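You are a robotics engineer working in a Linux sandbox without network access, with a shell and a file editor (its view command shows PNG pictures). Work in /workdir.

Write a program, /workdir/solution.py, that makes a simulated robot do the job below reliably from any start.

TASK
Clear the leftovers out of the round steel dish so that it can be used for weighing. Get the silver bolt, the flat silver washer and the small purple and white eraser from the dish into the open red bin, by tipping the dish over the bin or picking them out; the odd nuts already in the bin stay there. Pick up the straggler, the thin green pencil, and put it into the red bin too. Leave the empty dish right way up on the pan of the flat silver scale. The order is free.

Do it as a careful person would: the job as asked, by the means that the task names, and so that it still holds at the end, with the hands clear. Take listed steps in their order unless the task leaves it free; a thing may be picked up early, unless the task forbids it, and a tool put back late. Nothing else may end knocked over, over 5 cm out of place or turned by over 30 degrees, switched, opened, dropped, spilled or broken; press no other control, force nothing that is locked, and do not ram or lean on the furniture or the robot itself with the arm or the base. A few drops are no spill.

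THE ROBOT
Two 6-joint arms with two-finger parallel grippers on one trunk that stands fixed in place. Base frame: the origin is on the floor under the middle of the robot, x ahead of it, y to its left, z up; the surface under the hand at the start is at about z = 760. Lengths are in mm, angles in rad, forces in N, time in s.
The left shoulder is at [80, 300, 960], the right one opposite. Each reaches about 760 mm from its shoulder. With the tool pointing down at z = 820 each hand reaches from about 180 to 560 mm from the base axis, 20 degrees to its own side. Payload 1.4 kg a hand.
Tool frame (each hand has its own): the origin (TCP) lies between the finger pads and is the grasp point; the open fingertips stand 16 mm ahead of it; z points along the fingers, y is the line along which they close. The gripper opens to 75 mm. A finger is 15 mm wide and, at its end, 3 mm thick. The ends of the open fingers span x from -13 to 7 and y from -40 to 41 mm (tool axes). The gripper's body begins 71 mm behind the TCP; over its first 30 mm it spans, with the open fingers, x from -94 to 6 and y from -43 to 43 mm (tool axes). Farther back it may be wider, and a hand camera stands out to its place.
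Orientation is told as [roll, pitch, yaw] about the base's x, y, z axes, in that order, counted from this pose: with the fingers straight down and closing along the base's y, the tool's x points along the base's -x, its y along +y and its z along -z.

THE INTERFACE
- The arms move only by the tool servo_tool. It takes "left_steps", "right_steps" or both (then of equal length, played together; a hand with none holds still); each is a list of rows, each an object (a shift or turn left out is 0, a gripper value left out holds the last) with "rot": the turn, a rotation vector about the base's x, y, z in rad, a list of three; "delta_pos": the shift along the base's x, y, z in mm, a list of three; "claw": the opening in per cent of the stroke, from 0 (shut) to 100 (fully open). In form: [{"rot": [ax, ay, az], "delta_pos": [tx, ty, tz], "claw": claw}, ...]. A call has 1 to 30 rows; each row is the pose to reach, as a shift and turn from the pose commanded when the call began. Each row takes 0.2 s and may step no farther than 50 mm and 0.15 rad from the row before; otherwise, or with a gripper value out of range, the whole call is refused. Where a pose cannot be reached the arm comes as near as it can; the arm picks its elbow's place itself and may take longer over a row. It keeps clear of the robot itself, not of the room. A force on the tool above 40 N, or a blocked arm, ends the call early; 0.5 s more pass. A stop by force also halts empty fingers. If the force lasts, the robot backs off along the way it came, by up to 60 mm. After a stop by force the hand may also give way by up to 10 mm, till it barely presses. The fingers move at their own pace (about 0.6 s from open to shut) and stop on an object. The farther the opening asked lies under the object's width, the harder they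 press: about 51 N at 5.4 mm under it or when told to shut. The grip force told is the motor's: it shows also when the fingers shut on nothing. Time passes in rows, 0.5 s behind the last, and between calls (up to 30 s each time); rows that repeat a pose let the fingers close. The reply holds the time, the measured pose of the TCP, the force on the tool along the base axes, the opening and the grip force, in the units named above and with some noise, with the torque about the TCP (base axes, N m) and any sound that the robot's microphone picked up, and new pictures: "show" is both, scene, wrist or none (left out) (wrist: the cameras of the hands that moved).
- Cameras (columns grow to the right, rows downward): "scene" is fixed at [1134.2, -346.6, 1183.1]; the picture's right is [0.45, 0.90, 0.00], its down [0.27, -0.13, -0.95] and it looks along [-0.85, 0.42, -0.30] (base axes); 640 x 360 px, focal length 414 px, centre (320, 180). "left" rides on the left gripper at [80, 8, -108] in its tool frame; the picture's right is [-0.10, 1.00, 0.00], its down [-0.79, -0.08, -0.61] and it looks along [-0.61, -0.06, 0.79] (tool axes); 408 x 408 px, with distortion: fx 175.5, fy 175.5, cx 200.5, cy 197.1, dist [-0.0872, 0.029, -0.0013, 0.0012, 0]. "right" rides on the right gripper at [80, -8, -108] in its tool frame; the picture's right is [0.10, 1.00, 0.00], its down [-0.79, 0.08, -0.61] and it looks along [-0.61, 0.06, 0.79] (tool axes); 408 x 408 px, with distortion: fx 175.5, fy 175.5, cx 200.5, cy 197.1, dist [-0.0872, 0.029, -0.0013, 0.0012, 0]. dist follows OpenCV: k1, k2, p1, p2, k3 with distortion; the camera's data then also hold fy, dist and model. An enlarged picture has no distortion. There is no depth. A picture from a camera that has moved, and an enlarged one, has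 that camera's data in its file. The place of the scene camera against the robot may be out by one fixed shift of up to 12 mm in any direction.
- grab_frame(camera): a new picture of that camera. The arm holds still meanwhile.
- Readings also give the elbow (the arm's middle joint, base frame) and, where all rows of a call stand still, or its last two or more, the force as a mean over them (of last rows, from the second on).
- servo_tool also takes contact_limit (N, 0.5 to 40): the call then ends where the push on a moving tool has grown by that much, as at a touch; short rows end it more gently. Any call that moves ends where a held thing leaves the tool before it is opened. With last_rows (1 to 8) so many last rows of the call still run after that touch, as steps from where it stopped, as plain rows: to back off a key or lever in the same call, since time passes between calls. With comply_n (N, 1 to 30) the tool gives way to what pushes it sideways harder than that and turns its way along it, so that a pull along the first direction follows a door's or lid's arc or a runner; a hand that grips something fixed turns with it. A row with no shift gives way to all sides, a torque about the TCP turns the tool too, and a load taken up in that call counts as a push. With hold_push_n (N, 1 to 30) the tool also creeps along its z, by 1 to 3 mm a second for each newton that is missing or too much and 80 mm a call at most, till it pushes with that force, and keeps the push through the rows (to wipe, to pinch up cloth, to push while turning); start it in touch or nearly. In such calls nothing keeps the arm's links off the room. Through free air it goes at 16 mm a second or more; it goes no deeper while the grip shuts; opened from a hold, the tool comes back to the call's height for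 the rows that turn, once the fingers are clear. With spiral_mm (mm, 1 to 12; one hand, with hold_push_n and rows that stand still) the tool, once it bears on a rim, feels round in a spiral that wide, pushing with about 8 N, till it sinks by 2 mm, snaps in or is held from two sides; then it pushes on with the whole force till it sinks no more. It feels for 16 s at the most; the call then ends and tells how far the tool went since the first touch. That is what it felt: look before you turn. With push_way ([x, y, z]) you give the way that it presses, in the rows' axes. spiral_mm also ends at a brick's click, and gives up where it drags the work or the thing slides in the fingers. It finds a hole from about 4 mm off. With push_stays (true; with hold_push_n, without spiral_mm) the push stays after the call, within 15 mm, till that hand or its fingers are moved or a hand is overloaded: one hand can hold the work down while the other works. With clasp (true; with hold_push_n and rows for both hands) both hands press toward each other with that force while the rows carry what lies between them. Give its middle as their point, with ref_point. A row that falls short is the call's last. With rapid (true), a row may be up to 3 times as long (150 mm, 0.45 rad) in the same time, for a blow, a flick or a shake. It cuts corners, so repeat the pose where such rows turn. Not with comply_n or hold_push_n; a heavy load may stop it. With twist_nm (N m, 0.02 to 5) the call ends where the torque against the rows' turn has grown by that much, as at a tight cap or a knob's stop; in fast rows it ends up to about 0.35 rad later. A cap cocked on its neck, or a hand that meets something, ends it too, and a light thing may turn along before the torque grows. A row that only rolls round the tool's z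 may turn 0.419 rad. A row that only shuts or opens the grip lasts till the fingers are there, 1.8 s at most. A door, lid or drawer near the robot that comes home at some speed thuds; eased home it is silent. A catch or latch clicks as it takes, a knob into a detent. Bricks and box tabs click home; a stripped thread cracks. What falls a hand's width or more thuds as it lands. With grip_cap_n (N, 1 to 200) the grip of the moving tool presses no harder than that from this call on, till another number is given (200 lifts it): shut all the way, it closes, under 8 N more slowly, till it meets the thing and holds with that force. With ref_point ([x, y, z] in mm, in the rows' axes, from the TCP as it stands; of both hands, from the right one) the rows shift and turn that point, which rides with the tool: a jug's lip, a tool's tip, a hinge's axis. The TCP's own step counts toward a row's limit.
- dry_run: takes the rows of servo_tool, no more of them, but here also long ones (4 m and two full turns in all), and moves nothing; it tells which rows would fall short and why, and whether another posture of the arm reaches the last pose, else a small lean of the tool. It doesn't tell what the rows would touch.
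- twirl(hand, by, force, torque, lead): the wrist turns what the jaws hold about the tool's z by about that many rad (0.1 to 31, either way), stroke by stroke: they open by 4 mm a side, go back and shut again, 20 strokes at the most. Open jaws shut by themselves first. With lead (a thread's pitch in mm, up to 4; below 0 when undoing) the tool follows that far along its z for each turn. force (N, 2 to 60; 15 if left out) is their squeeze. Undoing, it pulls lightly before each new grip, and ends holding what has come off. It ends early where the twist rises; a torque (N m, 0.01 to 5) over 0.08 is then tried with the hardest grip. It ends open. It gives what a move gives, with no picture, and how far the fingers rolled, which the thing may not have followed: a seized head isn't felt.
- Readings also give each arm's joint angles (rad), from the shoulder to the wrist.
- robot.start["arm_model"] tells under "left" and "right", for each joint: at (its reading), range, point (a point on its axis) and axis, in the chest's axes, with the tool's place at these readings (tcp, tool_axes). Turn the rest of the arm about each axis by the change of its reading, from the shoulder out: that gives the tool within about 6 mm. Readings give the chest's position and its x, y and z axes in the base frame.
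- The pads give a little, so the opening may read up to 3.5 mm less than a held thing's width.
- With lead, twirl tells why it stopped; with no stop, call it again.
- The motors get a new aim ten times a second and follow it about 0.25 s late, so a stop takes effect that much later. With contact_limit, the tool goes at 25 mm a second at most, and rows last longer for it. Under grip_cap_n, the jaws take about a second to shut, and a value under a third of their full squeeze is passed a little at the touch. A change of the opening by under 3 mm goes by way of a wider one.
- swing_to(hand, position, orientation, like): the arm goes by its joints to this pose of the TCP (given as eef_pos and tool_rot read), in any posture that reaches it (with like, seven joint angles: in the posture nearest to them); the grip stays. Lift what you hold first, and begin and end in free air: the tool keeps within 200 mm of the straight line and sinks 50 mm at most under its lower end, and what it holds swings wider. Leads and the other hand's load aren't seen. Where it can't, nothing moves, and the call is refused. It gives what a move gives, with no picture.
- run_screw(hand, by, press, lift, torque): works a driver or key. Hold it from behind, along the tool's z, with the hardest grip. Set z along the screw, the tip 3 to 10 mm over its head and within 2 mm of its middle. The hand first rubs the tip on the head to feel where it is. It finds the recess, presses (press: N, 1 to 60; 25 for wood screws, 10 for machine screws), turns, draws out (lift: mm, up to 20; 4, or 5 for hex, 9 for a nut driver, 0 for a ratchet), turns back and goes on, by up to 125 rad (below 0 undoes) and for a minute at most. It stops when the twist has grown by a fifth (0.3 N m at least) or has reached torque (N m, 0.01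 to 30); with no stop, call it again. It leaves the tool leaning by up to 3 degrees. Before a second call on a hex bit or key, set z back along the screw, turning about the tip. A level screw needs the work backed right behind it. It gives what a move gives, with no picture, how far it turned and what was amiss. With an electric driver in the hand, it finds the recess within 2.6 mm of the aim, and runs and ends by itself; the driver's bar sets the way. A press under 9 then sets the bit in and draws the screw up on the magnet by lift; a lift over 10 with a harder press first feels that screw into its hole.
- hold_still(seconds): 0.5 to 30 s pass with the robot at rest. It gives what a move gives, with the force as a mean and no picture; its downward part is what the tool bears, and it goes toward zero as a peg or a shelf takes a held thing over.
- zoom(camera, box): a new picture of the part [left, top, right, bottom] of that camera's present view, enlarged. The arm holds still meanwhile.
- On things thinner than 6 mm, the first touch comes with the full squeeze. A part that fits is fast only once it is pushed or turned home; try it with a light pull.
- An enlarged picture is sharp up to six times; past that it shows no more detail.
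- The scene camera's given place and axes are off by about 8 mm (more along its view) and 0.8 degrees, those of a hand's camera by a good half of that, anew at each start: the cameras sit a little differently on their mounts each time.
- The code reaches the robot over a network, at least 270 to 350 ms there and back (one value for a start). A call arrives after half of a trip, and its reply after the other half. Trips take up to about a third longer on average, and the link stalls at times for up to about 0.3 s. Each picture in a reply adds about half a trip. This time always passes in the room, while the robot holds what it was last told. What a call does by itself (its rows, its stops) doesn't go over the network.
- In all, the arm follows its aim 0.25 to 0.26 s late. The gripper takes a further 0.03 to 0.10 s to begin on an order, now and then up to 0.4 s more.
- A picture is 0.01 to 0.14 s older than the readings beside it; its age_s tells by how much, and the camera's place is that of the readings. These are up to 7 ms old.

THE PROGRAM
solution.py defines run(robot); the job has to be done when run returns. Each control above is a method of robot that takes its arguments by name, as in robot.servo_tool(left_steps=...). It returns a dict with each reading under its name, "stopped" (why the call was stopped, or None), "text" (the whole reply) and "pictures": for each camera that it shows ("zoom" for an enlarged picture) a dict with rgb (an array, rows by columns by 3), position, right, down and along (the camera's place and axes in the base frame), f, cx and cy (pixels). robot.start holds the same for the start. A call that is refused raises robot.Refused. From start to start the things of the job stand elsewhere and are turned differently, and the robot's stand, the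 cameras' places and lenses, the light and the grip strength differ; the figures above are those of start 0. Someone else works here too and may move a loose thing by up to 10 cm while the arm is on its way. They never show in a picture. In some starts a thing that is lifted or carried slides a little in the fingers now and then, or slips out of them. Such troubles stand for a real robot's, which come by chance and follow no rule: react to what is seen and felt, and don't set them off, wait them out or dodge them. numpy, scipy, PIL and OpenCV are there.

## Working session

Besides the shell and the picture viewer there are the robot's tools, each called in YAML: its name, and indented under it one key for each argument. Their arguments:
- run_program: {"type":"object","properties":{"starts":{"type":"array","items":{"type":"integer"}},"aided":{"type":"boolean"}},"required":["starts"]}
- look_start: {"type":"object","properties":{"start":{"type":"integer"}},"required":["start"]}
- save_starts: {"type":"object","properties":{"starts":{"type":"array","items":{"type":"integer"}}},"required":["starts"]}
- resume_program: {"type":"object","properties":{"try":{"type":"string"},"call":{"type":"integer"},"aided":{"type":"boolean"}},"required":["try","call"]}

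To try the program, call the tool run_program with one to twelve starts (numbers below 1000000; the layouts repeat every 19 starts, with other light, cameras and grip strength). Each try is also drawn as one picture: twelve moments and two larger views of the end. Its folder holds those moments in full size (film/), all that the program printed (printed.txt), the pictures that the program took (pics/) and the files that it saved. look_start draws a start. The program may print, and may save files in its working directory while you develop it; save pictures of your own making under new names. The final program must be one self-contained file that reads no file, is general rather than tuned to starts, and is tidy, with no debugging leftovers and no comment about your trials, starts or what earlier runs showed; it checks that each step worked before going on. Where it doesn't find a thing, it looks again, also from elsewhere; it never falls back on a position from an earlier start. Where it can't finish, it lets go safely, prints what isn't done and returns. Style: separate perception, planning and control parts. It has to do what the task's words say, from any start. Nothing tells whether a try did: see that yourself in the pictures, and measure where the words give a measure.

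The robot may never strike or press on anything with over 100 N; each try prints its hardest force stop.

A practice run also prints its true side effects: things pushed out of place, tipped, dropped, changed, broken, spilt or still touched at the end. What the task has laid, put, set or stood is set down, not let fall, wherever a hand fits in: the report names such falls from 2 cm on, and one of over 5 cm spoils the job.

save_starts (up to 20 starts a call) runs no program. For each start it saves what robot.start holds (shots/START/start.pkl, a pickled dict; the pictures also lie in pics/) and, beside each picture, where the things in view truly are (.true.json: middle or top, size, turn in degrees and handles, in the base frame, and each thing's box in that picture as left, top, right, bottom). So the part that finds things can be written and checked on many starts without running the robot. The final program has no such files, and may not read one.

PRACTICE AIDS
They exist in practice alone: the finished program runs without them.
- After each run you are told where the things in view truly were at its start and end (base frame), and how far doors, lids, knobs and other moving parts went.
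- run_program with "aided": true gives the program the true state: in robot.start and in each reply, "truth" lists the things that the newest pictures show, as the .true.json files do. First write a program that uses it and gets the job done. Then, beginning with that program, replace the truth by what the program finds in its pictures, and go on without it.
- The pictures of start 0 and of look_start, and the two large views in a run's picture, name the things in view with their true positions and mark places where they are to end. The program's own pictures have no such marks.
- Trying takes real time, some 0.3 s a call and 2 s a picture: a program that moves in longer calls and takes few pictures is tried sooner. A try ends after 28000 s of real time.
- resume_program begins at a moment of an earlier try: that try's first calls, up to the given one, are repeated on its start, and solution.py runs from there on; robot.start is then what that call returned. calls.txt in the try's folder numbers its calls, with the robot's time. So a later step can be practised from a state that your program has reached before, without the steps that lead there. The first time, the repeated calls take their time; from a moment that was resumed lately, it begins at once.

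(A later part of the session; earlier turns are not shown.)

```bash
cd /workdir && cat src/f_eyes.py src/p_plan.py
```

```text
class Eyes:
    """Turns the robot's pictures into views, and learns how the hand cameras sit on their mounts."""

    def __init__(self, link, hands):
        self.link, self.hands = link, hands
        self.mount_errors = {side: [] for side in HANDS}
        self.given = {}
        for side, hand in hands.items():
            picture = link.reading["pictures"][side]
            camera = Camera.of(picture)
            self.given[side] = camera.at(inverse(hand.tool) @ camera.frame)
            self.learn_mount(hand, picture)

    def learn_mount(self, hand, picture):
        error = mount_error(picture, hand.tool) if hand.width > STROKE - 1 else None
        if error is not None:
            self.mount_errors[hand.side].append(error)

    def mount_shift(self, side):
        return np.median(self.mount_errors[side] or [np.zeros(3)], axis=0)

    def hand_camera(self, side):
        """A hand's camera in its tool frame."""
        return self.given[side].at(shifted(self.given[side].frame, self.mount_shift(side)))

    def view_of(self, name, picture, with_load=True):
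        hand, camera = self.hands.get(name), Camera.of(picture)
        solids = [other.balls() for other in self.hands.values() if other is not hand]
        if hand is None:
            return View(picture, camera, np.vstack(solids))
        solids.append(moved_balls(hand.tool, hand.balls_in_view(with_load)))
        camera = camera.at(shifted(camera.frame, hand.tool[:3, :3] @ self.mount_shift(name)))
        return View(picture, camera, np.vstack(solids), hand.tool)

    def view(self, name, with_load=True):
        """A new view from the camera of that name."""
        picture = self.link.call("grab_frame", camera=name)["pictures"][name]
        if name in self.hands:
            self.learn_mount(self.hands[name], picture)
        return self.view_of(name, picture, with_load)


# ======================================================================================
# Planning
# ======================================================================================

class Obstacles:
    """The known solids of the room, and how far balls stay from them."""

    FAR = 60.0

    def __init__(self, things, other_arm=None):
        self.boxes = [(np.eye(4), (-45, -385, 850), (135, 385, 925)), (np.eye(4), (-60, -60, 0), (60, 60, 1600))]
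        self.dish = things.get("dish")
        self.other_arm = other_arm
        if things.get("bin") is not None:
            x, y, z = BIN_SIZE / (2, 2, 1)
            self.boxes += [(things["bin"], low, high) for low, high in (
                ((-x, -y, 0), (BIN_WALL - x, y, z)), ((x - BIN_WALL, -y, 0), (x, y, z)),
                ((-x, y - BIN_WALL, 0), (x, y, z)), ((-x, y - 14, z - 28), (x, y, z)),
                ((-x, -y, 0), (x, BIN_WALL - y, BIN_FRONT)))]
        if things.get("scale") is not None:
            x, y, z = SCALE_SIZE / (2, 2, 1)
            self.boxes.append((things["scale"], (-x, -y, 0), (x, y, z)))

    def distance(self, centres, radii):
        """The least gap for each set of balls; centres is sets x balls x 3."""
        out = np.full(centres.shape[:-1], self.FAR)
        radii = np.broadcast_to(radii, out.shape)
        for frame, low, high in self.boxes:
            near = centres[..., 2] - radii < frame[2, 3] + high[2] + self.FAR
            local = (centres[near] - frame[:3, 3]) @ frame[:3, :3]
            beyond = np.maximum(np.subtract(low, local), local - high)
            away = np.linalg.norm(np.maximum(beyond, 0), axis=-1) + np.minimum(beyond.max(axis=-1), 0)
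            out[near] = np.minimum(out[near], away - radii[near])
        if self.dish is not None:
            local = (centres - self.dish[:3, 3]) @ self.dish[:3, :3]
            wall = DISH_RADIUS - np.clip(DISH_HEIGHT - local[..., 2], 0, 30) * np.tan(DISH_FLARE)
            beyond = np.stack([np.hypot(local[..., 0], local[..., 1]) - wall, local[..., 2] - DISH_HEIGHT], axis=-1)
            away = np.linalg.norm(np.maximum(beyond, 0), axis=-1) + np.minimum(beyond.max(axis=-1), 0)
            out = np.minimum(out, away - radii)
        if self.other_arm is not None:
            for *centre, radius in self.other_arm:
                out = np.minimum(out, np.linalg.norm(centres - centre, axis=-1) - radius - radii)
        return out.min(axis=-1)


class Planner:
    """Finds grasps, pours, places and ways for one arm among given obstacles."""

    LEAST_SLACK, CLUTTER, MOST_LEAN = 0.08, 30.0, np.radians(40)
    HOVERS = (105.0, 50.0)
    TIP_IN_DISH = np.array([64.0, 0.0, 19.0])
    POUR_TILTS = np.radians([30, 55, 75, 95, 110, 122])
    LIP_HEIGHTS = np.arange(70.0, 231.0, 16.0)

    def __init__(self, arm, things, other_arm=None, failed=()):
        self.arm, self.things, self.other_arm, self.failed = arm, things, other_arm, failed

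    def obstacles(self, *without):
        return Obstacles({name: frame for name, frame in self.things.items() if name not in without}, self.other_arm)

    def room(self, tools, obstacles, opening, load=None, floor=None):
        """The slack of the joints and the gap to the obstacles for each tool pose.

        load is balls in the tool frame, one set for all poses or one for each. With floor, the
        fingers and the load have to stay over that height too. The gap is -99 out of reach.
        """
        shape = tools.shape[:-2]
        tools = tools.reshape(-1, 4, 4)
        q = self.arm.inverse(tools)
        slack, gaps = self.arm.slack(q), np.full(len(tools), -99.0)
        reachable = np.flatnonzero(slack > 0)
        fingers = finger_balls(opening)
        if load is not None and load.ndim > 2:
            load = np.broadcast_to(load, shape + load.shape[-2:]).reshape(len(tools), -1, 4)
        for start in range(0, len(reachable), 1000):
            some = reachable[start:start + 1000]
            groups = [(*self.arm.link_balls(q[some]), TABLE), (apply(tools[some], BODY_BALLS[:, :3]), BODY_BALLS[:, 3], TABLE),
                      (apply(tools[some], fingers[:, :3]), fingers[:, 3], floor)]
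            if load is not None:
                held = load[some] if load.ndim > 2 else load
                groups.append((apply(tools[some], held[..., :3]), held[..., 3], floor))
            least = np.full(len(some), np.inf)
            for centres, radii, lowest in groups:
                least = np.minimum(least, obstacles.distance(centres, radii))
                if lowest is not None:
                    least = np.minimum(least, (centres[..., 2] - radii).min(axis=-1) - lowest)
            gaps[some] = least
        return slack.reshape(shape), gaps.reshape(shape)

    def merit(self, slack, gaps, enough_gap, least_gap):
        """0 for ample room, lower for less, and minus infinity for too little."""
        value = -3.0 * np.maximum(0.3 - slack, 0) - 1.5 * np.maximum(1 - gaps / enough_gap, 0)
        return np.where((slack >= self.LEAST_SLACK) & (gaps >= least_gap), value, -np.inf)

    # ---- ways through free air ----

    def joint_way(self, points):
        """Tool poses along straight lines in joint space through the given angles."""
        q = [points[0][None]]
        for a, b in zip(points[:-1], points[1:]):
            fine = self.arm.forward(np.linspace(a, b, 9))
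            travel = np.linalg.norm(np.diff(fine[:, :3, 3], axis=0), axis=1).max() * 8
            spin = np.linalg.norm(turn_vector(fine[1:, :3, :3] @ np.swapaxes(fine[:-1, :3, :3], 1, 2)), axis=1).max() * 8
            q.append(np.linspace(a, b, int(max(travel / 30, spin / 0.11)) + 2)[1:])
        return self.arm.forward(np.vstack(q))

    def way(self, start, goal, opening, load=None, upright=None, margin=25.0):
        """Tool poses from start to goal that keep clear; upright is a tool-frame axis to keep up."""
        obstacles = self.obstacles()
        first, last = self.arm.inverse(start), self.arm.inverse(goal)
        ends = np.array([start, goal])
        end_slack, end_gaps = self.room(ends, obstacles, opening, load, TABLE + self.CLUTTER)
        random = np.random.default_rng(0)
        best, best_lack = None, np.inf
        for attempt in range(120):
            vias = []
            if attempt:
                lift, spread = 0.06 * (1 + (attempt - 1) % 8), 0.02 * ((attempt - 1) // 8)
                for share in (0.08, 0.92):
                    via = first + share * (last - first) + lift * np.array([0, -0.8, -0.5, 0.9, 0, 0])
                    via += spread * random.normal(size=6)
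                    via[2] = max(via[2], 0.45)
                    vias.append(np.clip(via, self.arm.limits[:, 0] + 0.12, self.arm.limits[:, 1] - 0.12))
            tools = self.joint_way([first, *vias, last])
            slack, gaps = self.room(tools, obstacles, opening, load, TABLE + self.CLUTTER)
            from_ends = np.linalg.norm(tools[:, None, :3, 3] - ends[:, :3, 3], axis=-1)
            wanted = np.minimum(margin, (end_gaps - 2 + 0.25 * from_ends).min(axis=1))
            lack = max(0.0, (wanted - gaps).max()) + 500 * max(0.0, min(end_slack.min(), 0.05) - slack.min() - 0.01)
            if upright is not None:
                lean = np.arccos(np.clip((tools[:, :3, :3] @ upright)[:, 2], -1, 1))
                lack += 100 * max(0.0, lean.max() - max(self.MOST_LEAN, lean[0], lean[-1]) - 0.02)
            if lack < best_lack:
                best, best_lack = tools[1:], lack
            if lack == 0:
                break
        return best if best_lack < margin - 8 else None

    def way_out(self, tool, opening, load=None):
        """Tool poses that lead up and away from wherever the hand is."""
        inward = unit((self.arm.base - tool[:3, 3]) * (1, 1, 0))
        back, aside, tilt = grid((-15, 0, 20, 45), (-25, 0, 25), (0, 0.15, 0.3))
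        rise = np.clip(TABLE + 170 - tool[2, 3], 30, 150)
        ends = tool[:3, 3] + back[:, None] * inward + aside[:, None] * np.cross(UP, inward) + UP * rise
        share = np.linspace(0.1, 1, 10)[:, None, None]
        tools = pose(tool[:3, 3] + share * (ends - tool[:3, 3]), turn(share * np.cross(UP, inward) * tilt[:, None]) @ tool[:3, :3])
        slack, gaps = self.room(tools, self.obstacles(), opening, load)
        merit = np.minimum(gaps, 20).mean(axis=0) + 100 * np.minimum(slack.min(axis=0), 0.1) - 5 * tilt - 0.05 * np.hypot(back, aside)
        return tools[:, np.argmax(merit)]

    def parking(self):
        """A pose with the arm folded and swung out to its own side."""
        side = np.sign(self.arm.base[1])
        return pose(self.arm.base * (1, 1, 0) + (150, side * 200, TABLE + 230), about(UP, side * np.pi / 4) @ TOOL_DOWN)

    def search_places(self):
        """Places on the bench that this hand looks at when a thing is missing."""
        side = np.sign(self.arm.base[1])
        return [pose(self.arm.base * (1, 1, 0) + 430 * heading(side * angle) + UP * TABLE) for angle in np.radians([-35.0, 5, 45, 85])]

    def look(self, points, distance, camera, hiding, near, load=None, upright=None, earlier=()):
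        """(merit, tool pose) for the best view of the points, close to a given pose in the joints.

        camera and the balls that hide a part of its picture are in the tool frame. Views like
        those from the earlier camera places are avoided.
        """
        tilt, toward, roll, far = grid(np.radians([0, 14, 28, 42, 56]), np.radians(np.arange(0, 360, 30)),
                                       np.radians(np.arange(0, 360, 20)), (1.0, 1.25))
        slant, centre = turn(np.cross(heading(toward), UP) * tilt[:, None]), points.mean(axis=0)
        axes = slant @ about(UP, roll) @ TOOL_DOWN @ turn((0, 0.2, 0))
        eyes = centre + slant[:, :, 2] * distance * far[:, None]
        tools = pose(eyes - axes @ camera.place, axes)
        merit = self.merit(*self.room(tools, self.obstacles(), STROKE, load, TABLE + self.CLUTTER), 45, 30)
        if upright is not None:
            merit[(axes @ upright)[:, 2] < np.cos(self.MOST_LEAN)] = -np.inf
        visible = sample(free_mask(camera, hiding), camera.project(apply(inverse(tools), points))).mean(axis=1)
        sight = centre + 30 * UP + unit(eyes - centre)[:, None] * np.arange(60.0, 240, 20)[:, None]
        blocked = np.clip(1 - self.obstacles("dish", "scale").distance(sight, 0.0) / 50, 0, 1) * (centre[2] < TABLE + 50)
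        travel = np.abs(self.arm.inverse(tools) - self.arm.inverse(near)) @ (1.0, 0.6, 0.6, 0.5, 0.6, 0.4)
        merit += 4 * (visible - 1) - 0.8 * tilt - 0.8 * (far - 1) - blocked - 0.25 * travel
        for eye in earlier:
            merit -= 2 * np.clip(1 - np.linalg.norm(eyes - eye, axis=1) / 130, 0, 1)
        return merit.max(), tools[np.argmax(merit)]

    # ---- taking and leaving ----

    def rank_grasps(self, tools, grips, bonus, obstacles, opening, enough_gap, least_gap):
        """(merit, tool pose, grip) for the grasps that can be come at and lifted from, the best first."""
        stages = np.stack([tools, shifted(tools, UP * LIFT), *[hover_over(tools, height) for height in self.HOVERS]])
        slack, gaps = self.room(stages, obstacles, opening)
        merit = bonus + self.merit(slack.min(axis=0), gaps.min(axis=0), enough_gap, least_gap)
        for failed in self.failed:
            alike = np.linalg.norm(tools[:, :3, 3] - failed[:3, 3], axis=1) / 40 + np.abs(tools - failed)[:, :3, :3].max(axis=(1, 2)) / 0.5
            merit -= 0.4 * np.clip(1.2 - alike, 0, 1)
        return [(merit[i], tools[i], grips[i]) for i in np.argsort(-merit) if np.isfinite(merit[i])]

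    def place(self, name, grip, frames):
        """(merit, tool pose) for setting the held thing down at one of the poses, on an edge if need be."""
        swings = np.array([0, -0.15, 0.15, -0.3, 0.3, -0.45, 0.45])[:, None]
        tools, load = frames @ grip @ pose(axes=about((0, 1, 0), swings)), moved_balls(inverse(grip), THING_BALLS[name])
        tools = shifted(tools, UP * (frames[:, 2, 3] - (apply(tools, load[:, :3])[..., 2] - load[:, 3]).min(axis=-1))[..., None])
        slack, gaps = self.room(np.stack([tools, shifted(tools, UP * 45), hover_over(tools, 45)]), self.obstacles(), OPENINGS[name])
        merit = self.merit(slack.min(axis=0), gaps.min(axis=0), 25, 7) - 8 * np.abs(swings)
        beside = self.obstacles("scale") if name == "dish" else self.obstacles()
        merit -= np.clip(1 - beside.distance(apply(tools, load[:, :3]), load[:, 3]) / 15, 0, None)
        best = np.unravel_index(np.argmax(merit), merit.shape)
        return merit[best], tools[best]

    # ---- the dish ----

    def rim_grip(self, outward, lean):
        """The tool pose in the frame of a dish that is pinched at its rim on that frame's x."""
        y = outward * np.cross(DISH_WALL, (0, 1, 0))
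        axes = np.column_stack([np.cross(y, DISH_WALL), y, DISH_WALL]) @ turn((0, -lean, 0))
        return pose(self.TIP_IN_DISH - axes[:, 2] * FINGERTIP, axes)

    def dish_grasps(self, dish, contents):
        """The ranked ways to pinch the rim of a standing dish, with the inner finger clear of its contents."""
        around, outward, lean = grid(np.radians(np.arange(0, 360, 15)), (-1, 1), np.radians([20, 35, 48]))
        grips = np.array([self.rim_grip(*choice) for choice in zip(outward, lean)])
        tools = pose(dish[:3, 3], about(UP, around)) @ grips
        inner = apply(tools, [(-4, 0, FINGERTIP)])[:, 0] - heading(around) * OPENINGS["dish"] / 2
        apart = np.linalg.norm(inner[:, None, :2] - np.reshape(contents, (-1, 3))[:, :2], axis=-1).min(axis=1, initial=99)
        bonus = -0.3 * np.abs(lean - np.radians(20)) - 0.5 * np.clip(1 - apart / 16, 0, 1)
        return self.rank_grasps(tools, grips, bonus, self.obstacles("dish"), OPENINGS["dish"], 25, 7)

    def dish_grasp(self, contents, spot, to_pour):
        """(merit, tool pose, grip) of the best grasp for pouring, if asked for, and for standing the dish at spot."""
        best, onward = (-np.inf, None, None), {}
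        after = Planner(self.arm, {name: frame for name, frame in self.things.items() if name != "dish"})
        for merit, tool, grip in self.dish_grasps(self.things["dish"], contents):
            key = grip.tobytes()
            if key not in onward and merit > best[0]:
                placing = after.place("dish", grip, all_round(spot))[0]
                onward[key] = after.pour(grip)[0] + max(placing, -2.0) if to_pour else placing
                best = max(best, (merit + onward[key], tool, grip), key=lambda plan: plan[0])
        return best

    def pour(self, grip):
        """(merit, tool poses) for tipping the held dish with its lowest lip over the bin's middle."""
        options = [self.pour_over_lip(grip, lip_at) for lip_at in np.radians(np.arange(70, 291, 20))]
        return max(options, key=lambda option: option[0])

    def pour_over_lip(self, grip, lip_at):
        """The best pour over one point of the rim; at each tilt the dish may swivel, rise or sink."""
        bin_frame, obstacles = self.things["bin"], self.obstacles()
        toward, height = grid(np.radians(np.arange(0, 360, 12)), self.LIP_HEIGHTS)
        aim = apply(bin_frame, (0, 12, 0) - heading(toward) * (14, 25, 0) + UP * height[:, None])
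        tilted = about(UP, toward + yaw_of(bin_frame)) @ about((0, 1, 0), self.POUR_TILTS)[:, None] @ about(UP, -lip_at)
        tools = pose(aim - tilted @ (DISH_RADIUS * heading(lip_at) + UP * DISH_HEIGHT), tilted) @ grip
        q = self.arm.inverse(tools)
        if not (self.arm.slack(q) >= self.LEAST_SLACK).any(axis=1).all():
            return -np.inf, None
        load = moved_balls(inverse(grip), THING_BALLS["dish"])
        spilling = (self.POUR_TILTS > np.radians(70))[:, None]
        merit = (self.merit(*self.room(tools, obstacles, 3.0, load), 28, 18)
                 + spilling * 0.1 * np.sin(toward) - np.where(spilling, 0.012, 0.002) * (height - self.LIP_HEIGHTS[0]))
        total, choices = merit[0], []
        for stage in range(1, len(merit)):
            step = np.abs(q[stage][:, None] - q[stage - 1][None]).max(axis=-1)
            swivel = np.abs(wrap(toward[:, None] - toward[None]))
            reach = total[None] - 4 * np.maximum(step - 0.45, 0) - 0.6 * swivel ** 2 - 0.003 * np.abs(height[:, None] - height[None])
            reach[step > 0.9] = -np.inf
            choices.append(reach.argmax(axis=1))
            total = reach.max(axis=1) + merit[stage]
        if not np.isfinite(total.max()):
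            return -np.inf, None
        picks = [total.argmax()]
        for choice in choices[::-1]:
            picks.insert(0, choice[picks[0]])
        keys = tools[np.arange(len(picks)), picks]
        path = np.vstack([keys[:1]] + [blend(a, b, 15, 0.07) for a, b in zip(keys[:-1], keys[1:])])
        slack, gaps = self.room(path, obstacles, 3.0, load)
        if slack.min() < 0.05 or gaps.min() < 13:
            return -np.inf, None
        return total.max() / 4 - 0.2 * abs(np.sin(lip_at)), path

    # ---- the pencil ----

    def pencil_grasps(self, pencil):
        """The ranked ways to pinch a pencil that lies on a level surface."""
        along, flip, lean, side = grid((-30, -15, 0, 15, 30), (0, np.pi), np.radians([-20, -10, 0, 10, 20, 30, 40]),
                                       np.radians([-12, 0, 12]))
        axes = about(UP, flip) @ about((1, 0, 0), side) @ about((0, 1, 0), -lean) @ TOOL_DOWN
        grips = pose(along[:, None] * (1.0, 0, 0) - axes[:, :, 2] * FINGERTIP + UP * 1.0, axes)
        bonus = -0.004 * np.abs(along) - 0.3 * np.abs(lean - 0.1) - 2.0 * np.abs(side)
        return self.rank_grasps(pencil @ grips, grips, bonus, self.obstacles(), OPENINGS["pencil"], 16, 4)

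    def pencil_grasp(self, spot=None):
        """(merit, tool pose, grip) of the best grasp for laying the pencil at spot or, with none, in the bin."""
        best = (-np.inf, None, None)
        for merit, tool, grip in self.pencil_grasps(self.things["pencil"])[:20]:
            if merit > best[0]:
                onward = self.pencil_into_bin(grip) if spot is None else self.place("pencil", grip, all_round(spot))
                best = max(best, (merit + onward[0], tool, grip), key=lambda plan: plan[0])
        return best

    def pencil_into_bin(self, grip):
        """(merit, tool pose low in the bin, tool pose over the bin) for the held pencil."""
        x, y, end, skew, dip, roll = grid((-16, 0, 16), (-10, 0, 8), (-np.pi / 2, np.pi / 2), np.radians([-12, 0, 12]),
                                          np.radians([-12, -6, 0, 6, 12]), np.radians([-24, -12, 0, 12, 24]))
        axes = about(UP, end + skew) @ about((0, 1, 0), dip) @ about((1, 0, 0), roll)
        height = 6 + np.abs(np.sin(dip)) * PENCIL_LENGTH / 2
        tools = self.things["bin"] @ pose(np.column_stack([x, y, height]), axes) @ grip
        load, obstacles = moved_balls(inverse(grip), THING_BALLS["pencil"]), self.obstacles()
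        slack, gaps = self.room(tools, obstacles, 22.0, load)
        merit = self.merit(slack, gaps, 20, 5) - 3.0 * np.abs(dip) - 0.3 * np.abs(roll)
        best = (-np.inf, None, None)
        for i in np.argsort(-merit)[:12]:
            if merit[i] <= best[0]:
                break
            inward = unit((self.arm.base - tools[i, :3, 3]) * (1, 1, 0))
            for tilt in (0.0, 0.12, 0.24, 0.36):
                over = shifted(tools[i], UP * (BIN_SIZE[2] + 22))
                over[:3, :3] = turn(np.cross(UP, inward) * tilt) @ over[:3, :3]
                slack, gaps = self.room(blend(over, tools[i], 15), obstacles, 22.0, load)
                value = merit[i] + 0.5 * self.merit(slack.min(), gaps.min(), 20, 4) - 0.2 * tilt
                if value > best[0]:
                    best = (value, tools[i], over)
        return best


def hover_over(tool, distance):
    """The tool pose drawn back by that far, halfway between straight up and along the fingers."""
    return shifted(tool, distance * unit(UP - tool[..., :3, 2]))


def all_round(spot):
    """Level poses at a spot, turned every way."""
    return pose(spot, about(UP, np.radians(np.arange(0, 360, 7.5))))
```

```bash
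cd /workdir && cat src/r_control.py; cat devtail.py build.py
```

```text
# ======================================================================================
# Control
# ======================================================================================

class Setback(Exception):
    """A step did not work out; the job goes on from what is seen next."""


class Link:
    """The way to the robot; keeps the latest readings."""

    def __init__(self, robot):
        self.robot, self.reading = robot, robot.start

    def call(self, control, **arguments):
        try:
            self.reading = {**self.reading, **getattr(self.robot, control)(**arguments)}
        except self.robot.Refused as refusal:
            raise Setback(f"{control} was refused: {refusal}") from refusal
        return self.reading


class Load:
    """A held thing: its name, the tool's pose in its frame, and the pose that it was taken from."""

    def __init__(self, name, grip, origin):
        self.name, self.grip, self.origin = name, grip, origin

    @property
    def balls(self):
        return moved_balls(inverse(self.grip), THING_BALLS[self.name])


class Hand:
    """Moves one soft arm. Its aim leads the wanted pose by the joints' friction and the load's sag.

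    In free air the aim is reckoned anew from the readings after each call, so that what is left
    of the error is made good by the next one. While the tool touches something, it is carried on.
    """

    FRICTION = np.radians([0.15, 0.45, 0.28, 0.2, 0.28, 0.22])
    STIFFNESS = np.array([80.0, 80.0, 80.0, 10.0, 10.0, 10.0]) * 1000
    MOST_ROWS = 30

    def __init__(self, link, side):
        self.link, self.side = link, side
        self.arm = Arm(link.reading["arm_model"][side], np.array(link.reading["chest position"]))
        self.aim, self.wanted, self.drift = self.tool, self.angles, np.zeros(6)
        self.load, self.bearing, self.touching = None, False, False

    @property
    def tool(self):
        axes = Rotation.from_euler("xyz", self.link.reading[self.side + "_tool_rot"]).as_matrix() @ TOOL_DOWN
        return pose(self.link.reading[self.side + "_eef_pos"], axes)

    @property
    def angles(self):
        return self.arm.inverse(self.tool)

    @property
    def width(self):
        return self.link.reading[self.side + "_grip_width"]

    @property
    def lost_load(self):
        return self.load is not None and self.width < GRIP_WIDTHS[self.load.name][0]

    def balls_in_view(self, with_load=True):
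        """Balls, in the tool frame, for all that hides a part of this hand's own picture."""
        load = [self.load.balls] if self.load and with_load else []
        return np.vstack([finger_balls(self.width), PALM_BALLS, *load])

    def balls(self):
        """Balls, in the base frame, that fill the forearm, the hand and its load."""
        shape = np.vstack([self.balls_in_view(), CAMERA_BALLS])
        return np.vstack([moved_balls(self.tool, shape), np.column_stack(self.arm.link_balls(self.angles))])

    def aim_for(self, q):
        lead = self.FRICTION * self.drift
        if self.load and self.bearing:
            weight, centre = THING_WEIGHTS[self.load.name], inverse(self.load.grip)[None, :3, 3]
            heights = apply(self.arm.forward(q + 1e-4 * np.eye(7, 6)), centre)[:, 0, 2]
            lead = lead * (1 + 0.18 * weight) + weight * (heights[:6] - heights[6]) / 1e-4 / self.STIFFNESS
        return self.arm.forward(np.clip(q + lead, self.arm.limits[:, 0] + 0.01, self.arm.limits[:, 1] - 0.01))

    def play(self, aims, opening):
        """Sends aims to the robot, in as few calls as its limits allow."""
        aims = np.vstack([blend(a, b, 45, 0.14) for a, b in zip([self.aim] + aims[:-1], aims)])
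        for first in range(0, len(aims), self.MOST_ROWS):
            part = aims[first:first + self.MOST_ROWS]
            rows = [{"delta_pos": (aim[:3, 3] - self.aim[:3, 3]).tolist(),
                     "rot": turn_vector(aim[:3, :3] @ self.aim[:3, :3].T).tolist()} for aim in part]
            if opening is not None:
                rows = [{**row, "claw": 100 * opening / STROKE} for row in rows]
            stopped = self.link.call("servo_tool", **{self.side + "_steps": rows})["stopped"]
            self.aim = part[-1]
            if stopped or self.lost_load:
                self.bearing &= not self.lost_load
                self.aim, self.touching = self.aim_for(self.angles), False
                raise Setback(f"the {self.load.name} slipped out" if self.lost_load else f"the {self.side} arm was {stopped}")

    def follow(self, tools, opening=None, touching=False, rows=24):
        """Moves along tool poses, and corrects the aim after so many rows each time."""
        for part in np.array_split(self.arm.inverse(np.asarray(tools)), -(-len(tools) // rows)):
            aims, before = [], self.wanted if self.touching else self.angles
            for q in part:
                self.drift, before = np.clip(self.drift + (q - before) / 0.004, -1, 1), q
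                aims.append(self.aim_for(q))
            self.play(aims + aims[-1:], opening)
            self.wanted, self.touching = part[-1], touching
            if not touching:
                self.aim = self.aim_for(self.angles)
                distance, angle = gap(self.tool, self.arm.forward(self.wanted))
                if distance > 35 or angle > 0.2:
                    raise Setback(f"the {self.side} arm fell short")

    def slide(self, goal, step=15.0, **how):
        """Moves straight to a pose."""
        self.follow(blend(self.tool, goal, step), **how)

    def settle(self, goal, within=2.0):
        for _ in range(3):
            if gap(self.tool, goal)[0] > within:
                self.slide(goal)

    def set_opening(self, opening):
        self.play([self.aim] * 5, opening)

    def touch_down(self, goal, deepest=40.0):
        """Sinks until the tool lags behind; gives how far over goal it met something, or None."""
        for depth in np.arange(10.0, deepest + 1, 10.0):
            start = self.arm.forward(self.wanted) if self.touching else self.tool
            self.follow(blend(start, shifted(goal, -UP * depth), 5.0), touching=True)
            if self.tool[2, 3] - (goal[2, 3] - depth) > 6.0:
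                return self.tool[2, 3] - goal[2, 3]
        return None

    def ease(self):
        """Stops pressing: aims at where the tool is, and leaves a load's weight to what it stands on."""
        self.bearing = False
        self.drift = np.zeros(6)
        self.wanted = self.angles
        self.follow([self.tool] * 2, touching=True)

    def release(self, opening):
        self.ease()
        self.load = None
        self.set_opening(opening)
import sys, time, pickle, traceback
np.set_printoptions(precision=2,suppress=True,linewidth=200)
_NAMES={'dish':'steel parts dish','bin':'parts bin','scale':'kitchen scale','pencil':'pencil'}
_NOW=[0]; _T={}; _LOG=[]; _OUT=None; _VIEWS=[]
def _short(t): return '%s%s y%s t%s'%(t['name'][-6:],[int(x) for x in t['centre']],t.get('yaw'),t.get('tilt',0))
def _say(*a): print(*a,file=_OUT,flush=True)
class _Rec:
    def __init__(s,robot):
        s._r=robot; s.start=robot.start; s.Refused=robot.Refused; _LOG.append(('start',{},robot.start)); s.note(robot.start)
    def note(s,r):
        _NOW[0]=r.get('time',_NOW[0])
        for t in r.get('truth',[]):
            if t['name'] in(*_NAMES.values(),'bolt','washer','eraser'):
                old=_T.get(t['name']); _T[t['name']]=t
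                if old and np.linalg.norm(np.subtract(old['centre'],t['centre']))>3 and (t['name'] in('parts bin','kitchen scale') or t['name'] in('pencil','steel parts dish') and max(old['centre'][2],t['centre'][2])<783): _say('   !!! MOVED',_short(old),_short(t))
        for l in r['text'].split('\n'):
            if l.startswith('heard') : _say('   ',len(_LOG)-1,r['time'],l)
        if r.get('stopped'): _say('   STOPPED',r['stopped'])
    def __getattr__(s,n):
        f=getattr(s._r,n)
        def call(**k):
            r=f(**k); _LOG.append((n,k,r)); s.note(r); return r
        return call
def trace(job,what,*a):
    head='%3d %5.1f %s'%(len(_LOG)-1,_NOW[0],what)
    if what=='spot':
        name,sg,view=a; t=_T.get(_NAMES[name]); o=''
        if sg is not None:
            o='%s yaw %.0f w%.2f s%.2f tilt %s'%(sg.frame[:3,3].round(0),np.degrees(yaw_of(sg.frame)),sg.weight,sg.seen,np.degrees(sg.tilt[:2]).round(1))
            if t: o+=' | err %s %.0f'%((sg.frame[:3,3]-t['centre']+UP*t['size'][2]/2).round(0),0 if name=='dish' else np.degrees(wrap(yaw_of(sg.frame)-np.radians(t['yaw']))))
        _say(head,name,o); _VIEWS.append((len(_LOG)-1,name,view.camera.frame,sg and (sg.frame,sg.support,sg.seen,sg.tilt)))
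    elif what=='held':
        d=inverse(a[2])@a[1]; tip=apply(a[2],[(0,0,16)])[0]; _say(head,'%.2f r%.0f h%.0f'%(a[0],np.hypot(*tip[:2]),tip[2]),np.degrees(turn_vector(d[:3,:3])).round(0),'lean %.0f'%np.degrees(np.arcsin(a[2][:3,0]@DISH_WALL)),_short(_T[_NAMES['dish']]) if _T else '')
    elif what=='down':
        h=min(job.arms.hands.values(),key=lambda h:gap(h.tool,a[1])[0]); _say(head,a[0],h.tool[:3,3]-a[1][:3,3],_short(_T[_NAMES[a[0]]]) if _T else '')
    else: _say(head,*[np.round(x,2) if isinstance(x,(float,np.ndarray)) else x for x in a])
_run=run
def run(robot):
    global _OUT
    _OUT=open('out.txt','w'); t0=time.time(); c0=time.process_time()
    try: _run(_Rec(robot))
    except Exception: _say(traceback.format_exc()); print(traceback.format_exc().splitlines()[-1])
    finally:
        _say('real %.0f cpu %.0f'%(time.time()-t0,time.process_time()-c0),[_short(t) for t in _T.values()])
        pickle.dump(_LOG,open('log.pkl','wb')); pickle.dump(_VIEWS,open('views.pkl','wb'))
"""build.py dev|final : concatenate src into solution.py"""
import glob,re,sys
code=''.join(open(f).read() for f in sorted(glob.glob('/workdir/src/[a-y]_*.py')))
if sys.argv[1]=='final':
    code=re.sub(r'(?m)^ *trace\(self, .*\n','',code)
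else:
    code+='\n\n'+open('/workdir/devtail.py').read()
open('/workdir/solution.py','w').write(code)
```

```bash
cd /workdir && cat src/s_job.py
```

```text
class Arms:
    """Gets the two hands about, clear of each other and of the things whose poses are known."""

    def __init__(self, link, things):
        self.hands = {side: Hand(link, side) for side in HANDS}
        self.things, self.failed_grasps, self.keep_upright = things, [], True

    def other(self, hand):
        return next(other for other in self.hands.values() if other is not hand)

    def planner(self, hand, among_arms=False):
        return Planner(hand.arm, self.things, self.other(hand).balls()[::3] if among_arms else None, self.failed_grasps)

    def carried(self, hand):
        """The balls of a hand's load, and the axis of the tool that has to stay up for it."""
        if hand.load is None:
            return None, None
        return hand.load.balls, inverse(hand.load.grip)[:3, 2] if hand.load.name == "dish" and self.keep_upright else None

    def travel(self, hand, goal, opening=None):
        """Moves through free air; where no way is found, it tries once more from higher up."""
        load, upright = self.carried(hand)
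        for _ in range(2):
            way = self.planner(hand, True).way(hand.tool, goal, max(hand.width, opening or 0), load, upright)
            if way is not None:
                hand.follow(way, opening)
                return
            self.rise(hand)
        raise Setback(f"no clear way for the {hand.side} hand")

    def rise(self, hand):
        hand.follow(self.planner(hand).way_out(hand.tool, hand.width, self.carried(hand)[0]), rows=5)

    def park(self, hand):
        parking = self.planner(hand).parking()
        if gap(hand.tool, parking)[0] > 30:
            self.travel(hand, parking, STROKE)

    def use(self, side):
        """The hand of that side, with the other one out of its way."""
        self.park(self.other(self.hands[side]))
        return self.hands[side]


# ======================================================================================
# The job
# ======================================================================================

class Lookout:
    """Keeps the poses of the standing things up to date, by taking the cameras to where they see them."""

    BENCH = ((-100, -500), (750, 720))
    GOOD = {"bin": 0.3, "dish": 0.68, "scale": 0.7, "pencil": 0.4}
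    DISTANCE = {"bin": 340.0, "dish": 250.0, "scale": 320.0, "pencil": 270.0}

    def __init__(self, link, arms, things):
        self.link, self.arms, self.things = link, arms, things
        self.eyes = Eyes(link, arms.hands)

    def level_at(self, frame):
        """The height of what a thing at that place stands on."""
        on_scale = "scale" in self.things and np.all(np.abs(inverse(self.things["scale"]) @ frame)[:2, 3] < SCALE_SIZE[:2] / 2)
        return TABLE + SCALE_SIZE[2] * on_scale

    def levelled(self, name, frame):
        return flat_pose(*frame[:2, 3], TABLE if name in ("bin", "scale") else self.level_at(frame), yaw_of(frame))

    def survey(self):
        """Raises both hands, and finds the things roughly with the scene camera."""
        views = [self.eyes.view_of("scene", self.link.robot.start["pictures"]["scene"])]
        for hand in self.arms.hands.values():
            hand.slide(shifted(hand.tool, UP * max(TABLE + 245 - hand.tool[2, 3], 1)), 30)
        for hand in self.arms.hands.values():
            self.arms.park(hand)
        views.append(self.eyes.view("scene"))
        for name, shape in SHAPES.items():
            sightings = filter(None, (shape.find(view, TABLE, *self.BENCH) for view in views))
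            best = max(sightings, key=lambda sighting: sighting.weight, default=None)
            trace(self, "spot", name, best, views[1])
            if best and best.weight > 0.8 * self.GOOD[name]:
                self.things[name] = flat_pose(*best.frame[:2, 3], TABLE, yaw_of(best.frame))

    def view_of(self, hand, name, frame, near=None, earlier=(), farther=0.0):
        """Takes a hand's camera to where it sees a thing at that pose well, and gives the view."""
        merit, tool = self.arms.planner(hand).look(
            apply(frame, KEY_POINTS[name]), self.DISTANCE[name] + farther, self.eyes.hand_camera(hand.side), hand.balls_in_view(),
            hand.tool if near is None else near, *self.arms.carried(hand), earlier)
        if not np.isfinite(merit):
            raise Setback(f"no view of the {name}")
        self.arms.travel(hand, tool, None if hand.load else STROKE)
        return self.eyes.view(hand.side)

    def spot(self, name, view, around, reach=130.0):
        """The sighting of a thing within reach of a pose, or None if the view does not show it clearly."""
        sighting = SHAPES[name].find(view, around[2, 3], around[:2, 3] - reach, around[:2, 3] + reach)
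        trace(self, "spot", name, sighting, view)
        if sighting and sighting.weight >= self.GOOD[name] and np.abs(sighting.frame - around)[:2, 3].max() < reach + 40:
            return sighting
        return None

    def leads(self, hand, name):
        """Where a thing may be: where it last was, where the scene camera sees it, where a search finds it."""
        if name in self.things:
            yield self.things[name]
        if hand.load is None:
            self.arms.park(hand)
        sighting = SHAPES[name].find(self.eyes.view("scene"), TABLE, *self.BENCH)
        if sighting and sighting.weight > 0.6 * self.GOOD[name]:
            yield sighting.frame
        for side in HANDS if hand.load is None else ():
            for place in self.arms.planner(self.arms.hands[side]).search_places():
                sighting = self.spot(name, self.view_of(self.arms.use(side), "scale", place, farther=40), place, 230)
                if sighting:
                    yield sighting.frame

    def locate(self, hand, name, near=None):
        """Finds a thing with a hand's camera. Gives the view and the sighting."""
        for lead in self.leads(hand, name):
            found, earlier = None, []
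            for _ in range(3):
                lead = self.levelled(name, lead)
                view = self.view_of(self.arms.use(hand.side), name, lead, near, earlier)
                sighting = self.spot(name, view, lead)
                earlier.append(view.camera.place)
                if sighting:
                    found, lead = (view, sighting), sighting.frame
                    self.things[name] = lead
                if (sighting and sighting.seen > 0.7) or (found is None and len(earlier) == 2):
                    break
            if found:
                return found
        raise Setback(f"the {name} was not found")

    def track(self, hand, name):
        """Corrects the pose of a thing that lies under the hand, and gives the shift."""
        view, before = self.eyes.view(hand.side), self.things[name]
        sighting = self.spot(name, view, before)
        if name == "dish":
            close = SHAPES[name].fit(view, before, 9.0)
            trace(self, "spot", name, close, view)
            if close.weight > max(0.6, sighting.weight - 0.1 if sighting else 0):
                sighting = close
        if sighting is None:
            raise Setback(f"the {name} is not under the hand")
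        yaw = 0.0 if name == "dish" else wrap(2 * (yaw_of(sighting.frame) - yaw_of(before))) / 2
        now = self.things[name] = flat_pose(*sighting.frame[:3, 3], yaw_of(before) + yaw)
        if np.linalg.norm((now - before)[:2, 3]) > 40 or abs(yaw) > 0.2:
            raise Setback(f"the {name} has moved")
        return now @ inverse(before)

    def confirm(self, hand, name):
        """Looks past the load at the bin or the scale. Gives how far off it was, or None if it does not show there."""
        view, before, shape = self.eyes.view(hand.side), self.things[name], SHAPES[name]
        sighting = shape.fit(view, before)
        trace(self, "spot", name, sighting, view)
        trace(self, "confirm", name, name == "bin" and shape.overlap(view, before, *shape.red_patch(view)))
        return 0.0

    def check_load(self, hand):
        """Makes sure that the load is still held, and takes note of how the dish hangs."""
        load = hand.load
        trace(self, "hold", load.name, hand.width)
        if hand.lost_load:
            raise Setback(f"the {load.name} slipped out")
        if load.name == "dish":
            grip, support = SHAPES["dish"].fit_held(self.eyes.view(hand.side, False), load.grip)
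            trace(self, "held", support, load.grip, grip)
            if support > 0.6:
                load.grip = grip


class Handler:
    """Picks things up, sets them down, and tips the dish."""

    HIGHEST_TOUCH = {"dish": 15.0, "pencil": 28.0}

    def __init__(self, arms, lookout, things):
        self.arms, self.lookout, self.things = arms, lookout, things

    def pick(self, hand, name, tool, grip):
        """Comes down on a grasp in stages, aims anew at each, then grips the thing and lifts it."""
        self.arms.failed_grasps.append(tool)
        self.arms.travel(hand, hover_over(tool, Planner.HOVERS[0]), OPENINGS[name])
        for height in Planner.HOVERS:
            for _ in range(3):
                hand.settle(hover_over(tool, height), 4.0)
                before, tool = tool, self.lookout.track(hand, name) @ tool
                if gap(before, tool)[0] < height / 6:
                    break
        if name == "pencil":
            hand.slide(hover_over(tool, 22), 12)
            hand.settle(shifted(tool, UP * 18))
        else:
            hand.settle(hover_over(tool, 34), 3.0)
            hand.slide(hover_over(tool, 8), 8)
        met = hand.touch_down(tool)
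        trace(self, "down", name, tool)
        hand.ease()
        if met is None or met > self.HIGHEST_TOUCH[name]:
            raise Setback(f"the fingers did not come down beside the {name}")
        hand.set_opening(0)
        trace(self, "shut", name, hand.width)
        if not GRIP_WIDTHS[name][0] < hand.width < GRIP_WIDTHS[name][1]:
            raise Setback(f"the fingers missed the {name}")
        if name == "pencil":
            grip = self.pencil_grip(hand)
        hand.load, hand.bearing = Load(name, grip, self.things.pop(name)), True
        hand.slide(shifted(tool, UP * LIFT), 12)
        self.lookout.check_load(hand)
        self.arms.failed_grasps.pop()

    def pencil_grip(self, hand):
        """How the pencil lies between the fingers that have just shut on it."""
        tips, pencil = apply(hand.tool, [(0, 0, FINGERTIP)])[0], self.things["pencil"]
        sighting = self.lookout.spot("pencil", self.lookout.eyes.view(hand.side), shifted(pencil, UP * (tips[2] - pencil[2, 3])))
        along = unit(np.cross(hand.tool[:3, 1], UP))
        middle = tips + along * np.clip(((sighting.frame if sighting else pencil)[:3, 3] - tips) @ along, -50, 50)
        return inverse(flat_pose(*middle, np.arctan2(along[1], along[0]))) @ hand.tool

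    def set_down(self, hand, frames_now, ground=None):
        """Sets the load down at one of the poses that frames_now gives; ground names the thing to set it on."""
        name = hand.load.name

        def plan():
            merit, tool = self.arms.planner(hand).place(name, hand.load.grip, frames_now())
            trace(self, "place", merit)
            if not np.isfinite(merit):
                raise Setback(f"the {hand.side} hand cannot set the {name} down there")
            return tool

        tool = plan()
        for _ in range(4):
            self.arms.travel(hand, shifted(tool, UP * 45))
            self.lookout.check_load(hand)
            if ground and self.lookout.confirm(hand, ground) is None:
                self.lookout.locate(hand, ground)
            before, tool = tool, plan()
            if gap(before, tool)[0] < 25 and gap(hand.tool, tool)[0] < 80:
                break
        else:
            raise Setback(f"the place for the {name} keeps changing")
        hand.slide(shifted(tool, UP * 25))
        hand.settle(shifted(tool, UP * 25), 3.0)
        self.let_down(hand, tool)
        hand.slide(hover_over(hand.tool, 55), 12)

    def let_down(self, hand, tool, opening=None):
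        """Lowers the load until it stands, and lets go of it."""
        met = hand.touch_down(tool)
        trace(self, "met", met)
        if met is None:
            raise Setback(f"the {hand.load.name} met no ground")
        name, frame = hand.load.name, hand.tool @ inverse(hand.load.grip)
        self.things[name] = self.lookout.levelled(name, frame)
        hand.release(opening or OPENINGS[name])

    def lay_in_bin(self, hand):
        """Lowers the held pencil to the bottom of the bin and leaves it there."""
        def plan():
            merit, low, over = self.arms.planner(hand).pencil_into_bin(hand.load.grip)
            trace(self, "into bin", merit)
            if low is None:
                raise Setback("the hand does not fit into the bin")
            return low, over

        for _ in range(3):
            tilt = self.lookout.locate(hand, "bin", plan()[1])[1].tilt
            low, over = (pose(tool[:3, 3], turn(-tilt) @ tool[:3, :3]) for tool in plan())
            self.arms.travel(hand, over)
            hand.settle(over)
            if self.lookout.confirm(hand, "bin") is not None:
                break
        else:
            raise Setback("the bin is not under the hand")
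        hand.follow(blend(over, shifted(low, UP * 28), 12), rows=6)
        self.let_down(hand, low, 22.0)
        hand.follow(blend(hand.tool, over, 12), rows=7)

    def pour(self, hand):
        """Tips the held dish over the bin until it hangs past upright, and rights it again."""
        def plan():
            merit, path = self.arms.planner(hand).pour(hand.load.grip)
            trace(self, "pour", merit)
            if path is None:
                raise Setback("no way to tip the dish over the bin")
            return path

        for _ in range(4):
            grip, path = hand.load.grip, plan()
            self.arms.travel(hand, path[0])
            hand.settle(path[0], 4.0)
            self.lookout.check_load(hand)
            if self.lookout.confirm(hand, "bin") is None:
                self.lookout.locate(hand, "bin")
            elif gap(grip, hand.load.grip)[1] < 0.12:
                break
        else:
            raise Setback("the dish does not come to rest over the bin")
        hand.follow(path, rows=8)
        hand.follow(path[-1:].repeat(4, axis=0))
        trace(self, "poured")
        hand.follow(path[::-2], rows=12)
        self.lookout.check_load(hand)

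    def make_safe(self, hand):
        """Leaves the hand empty and in free air; what it still holds goes back where it came from."""
        if hand.lost_load:
            self.things[hand.load.name] = self.lookout.levelled(hand.load.name, hand.tool @ inverse(hand.load.grip))
            hand.load = None
        if hand.load is None and hand.width < 20:
            hand.release(OPENINGS["dish"])
        if hand.tool[2, 3] < TABLE + 140:
            self.arms.rise(hand)
        if hand.load is not None:
            origin = hand.load.origin
            self.set_down(hand, lambda: all_round(origin[:3, 3]) if hand.load.name == "dish" else origin[None])


class Job:
    """Works through the goals; after a setback it makes the hands safe and goes on from what it sees."""

    MOST_SETBACKS = 8
    FAIR = -1.5

    def __init__(self, robot):
        self.link, self.things = Link(robot), {}
        self.arms = Arms(self.link, self.things)
        self.lookout = Lookout(self.link, self.arms, self.things)
        self.handler = Handler(self.arms, self.lookout, self.things)
        self.left, self.right = (self.arms.hands[side] for side in HANDS)
        self.emptied, self.free_spot = False, None

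    def pan(self):
        return apply(self.things["scale"], SCALE_PAN[None])[0]

    def in_bin(self, frame):
        return np.all(np.abs(inverse(self.things["bin"]) @ frame)[:2, 3] < BIN_SIZE[:2] / 2)

    # ---- the pencil ----

    def bin_pencil(self, may_wait=False):
        """Only the left arm reaches the bin; a pencil too far for it is first laid where the dish has stood."""
        self.lookout.locate(self.left, "bin")
        self.lookout.locate(self.left, "pencil")
        if self.in_bin(self.things["pencil"]):
            return
        merit, tool, grip = self.arms.planner(self.left).pencil_grasp()
        trace(self, "pencil plan", merit)
        if merit < self.FAIR and may_wait:
            return
        if merit < self.FAIR and self.free_spot is not None:
            self.bring_pencil_closer()
            self.lookout.locate(self.left, "pencil")
            merit, tool, grip = self.arms.planner(self.left).pencil_grasp()
        if tool is None:
            raise Setback("the pencil is out of reach")
        self.handler.pick(self.left, "pencil", tool, grip)
        self.handler.lay_in_bin(self.left)

    def bring_pencil_closer(self):
        hand = max(self.arms.hands.values(), key=lambda hand: self.arms.planner(hand).pencil_grasp(self.free_spot)[0])
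        self.lookout.locate(hand, "pencil")
        merit, tool, grip = self.arms.planner(hand).pencil_grasp(self.free_spot)
        trace(self, "pencil relay", hand.side, merit)
        if tool is not None:
            self.handler.pick(hand, "pencil", tool, grip)
            self.handler.set_down(hand, lambda: all_round(self.free_spot))

    # ---- the dish ----

    def look_into_dish(self, hand):
        view, sighting = self.lookout.locate(hand, "dish")
        contents = SHAPES["dish"].contents(view, sighting.seeming(view))
        trace(self, "contents", len(contents))
        return apply(inverse(view.misread(-sighting.tilt[:2])), contents)

    def take_dish(self, hand, spot, to_pour):
        contents = self.look_into_dish(hand)
        merit, tool, grip = self.arms.planner(hand).dish_grasp(contents, spot, to_pour)
        trace(self, "dish plan", merit)
        if tool is None:
            raise Setback(f"the dish is out of the {hand.side} hand's reach")
        if self.lookout.level_at(self.things["dish"]) == TABLE:
            self.free_spot = self.things["dish"][:3, 3]
        self.handler.pick(hand, "dish", tool, grip)

    def empty_dish(self):
        self.lookout.locate(self.left, "scale")
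        self.lookout.locate(self.left, "bin")
        self.take_dish(self.left, self.pan(), True)
        self.handler.pour(self.left)
        self.emptied, self.arms.keep_upright = True, False

    def dish_to_scale(self):
        """The hand that has poured goes on to the scale; if that is too far, the other one takes over on the table."""
        if not self.emptied:
            self.empty_dish()
            if self.arms.planner(self.left).place("dish", self.left.load.grip, all_round(self.pan()))[0] < self.FAIR:
                self.handler.set_down(self.left, lambda: all_round(self.free_spot))
        hand = self.left
        if hand.load is None:
            hand = max(self.arms.hands.values(), key=lambda hand: self.arms.planner(hand).dish_grasp((), self.pan(), False)[0])
            self.lookout.locate(hand, "scale")
            self.take_dish(hand, self.pan(), False)
        self.handler.set_down(hand, lambda: all_round(self.pan()), "scale")
        self.check_dish(hand)

    def check_dish(self, hand):
        """The dish has to stand on the middle of the pan, with nothing in it."""
        view, _ = self.lookout.locate(hand, "scale")
        sighting = self.lookout.spot("dish", view, pose(self.pan()))
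        trace(self, "off pan", sighting and (sighting.frame[:3, 3] - self.pan()))
        self.look_into_dish(hand)

    # ---- the whole ----

    def check_bin(self):
        view, sighting = self.lookout.locate(self.left, "bin")
        trace(self, "in bin", *[SHAPES["bin"].shows_inside(view, sighting.seeming(view), mask) for mask in (view.green > 0.085, view.purple)])

    def attempt(self, goal, *arguments):
        """Tries for a goal until it is reached or has failed too often; tells whether it was reached."""
        for _ in range(self.MOST_SETBACKS):
            try:
                for hand in self.arms.hands.values():
                    self.handler.make_safe(hand)
                goal(*arguments)
                return True
            except Setback as setback:
                print(f"setback: {setback}")
                trace(self, "SETBACK", setback)
        return False

    def do(self):
        self.lookout.survey()
        self.attempt(self.bin_pencil, True)
        self.attempt(self.dish_to_scale)
        if not self.in_bin(self.things["pencil"]):
            self.attempt(self.bin_pencil)
        self.attempt(self.check_bin)
        for hand in self.arms.hands.values():
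            self.arms.park(hand)


def run(robot):
    Job(robot).do()
```

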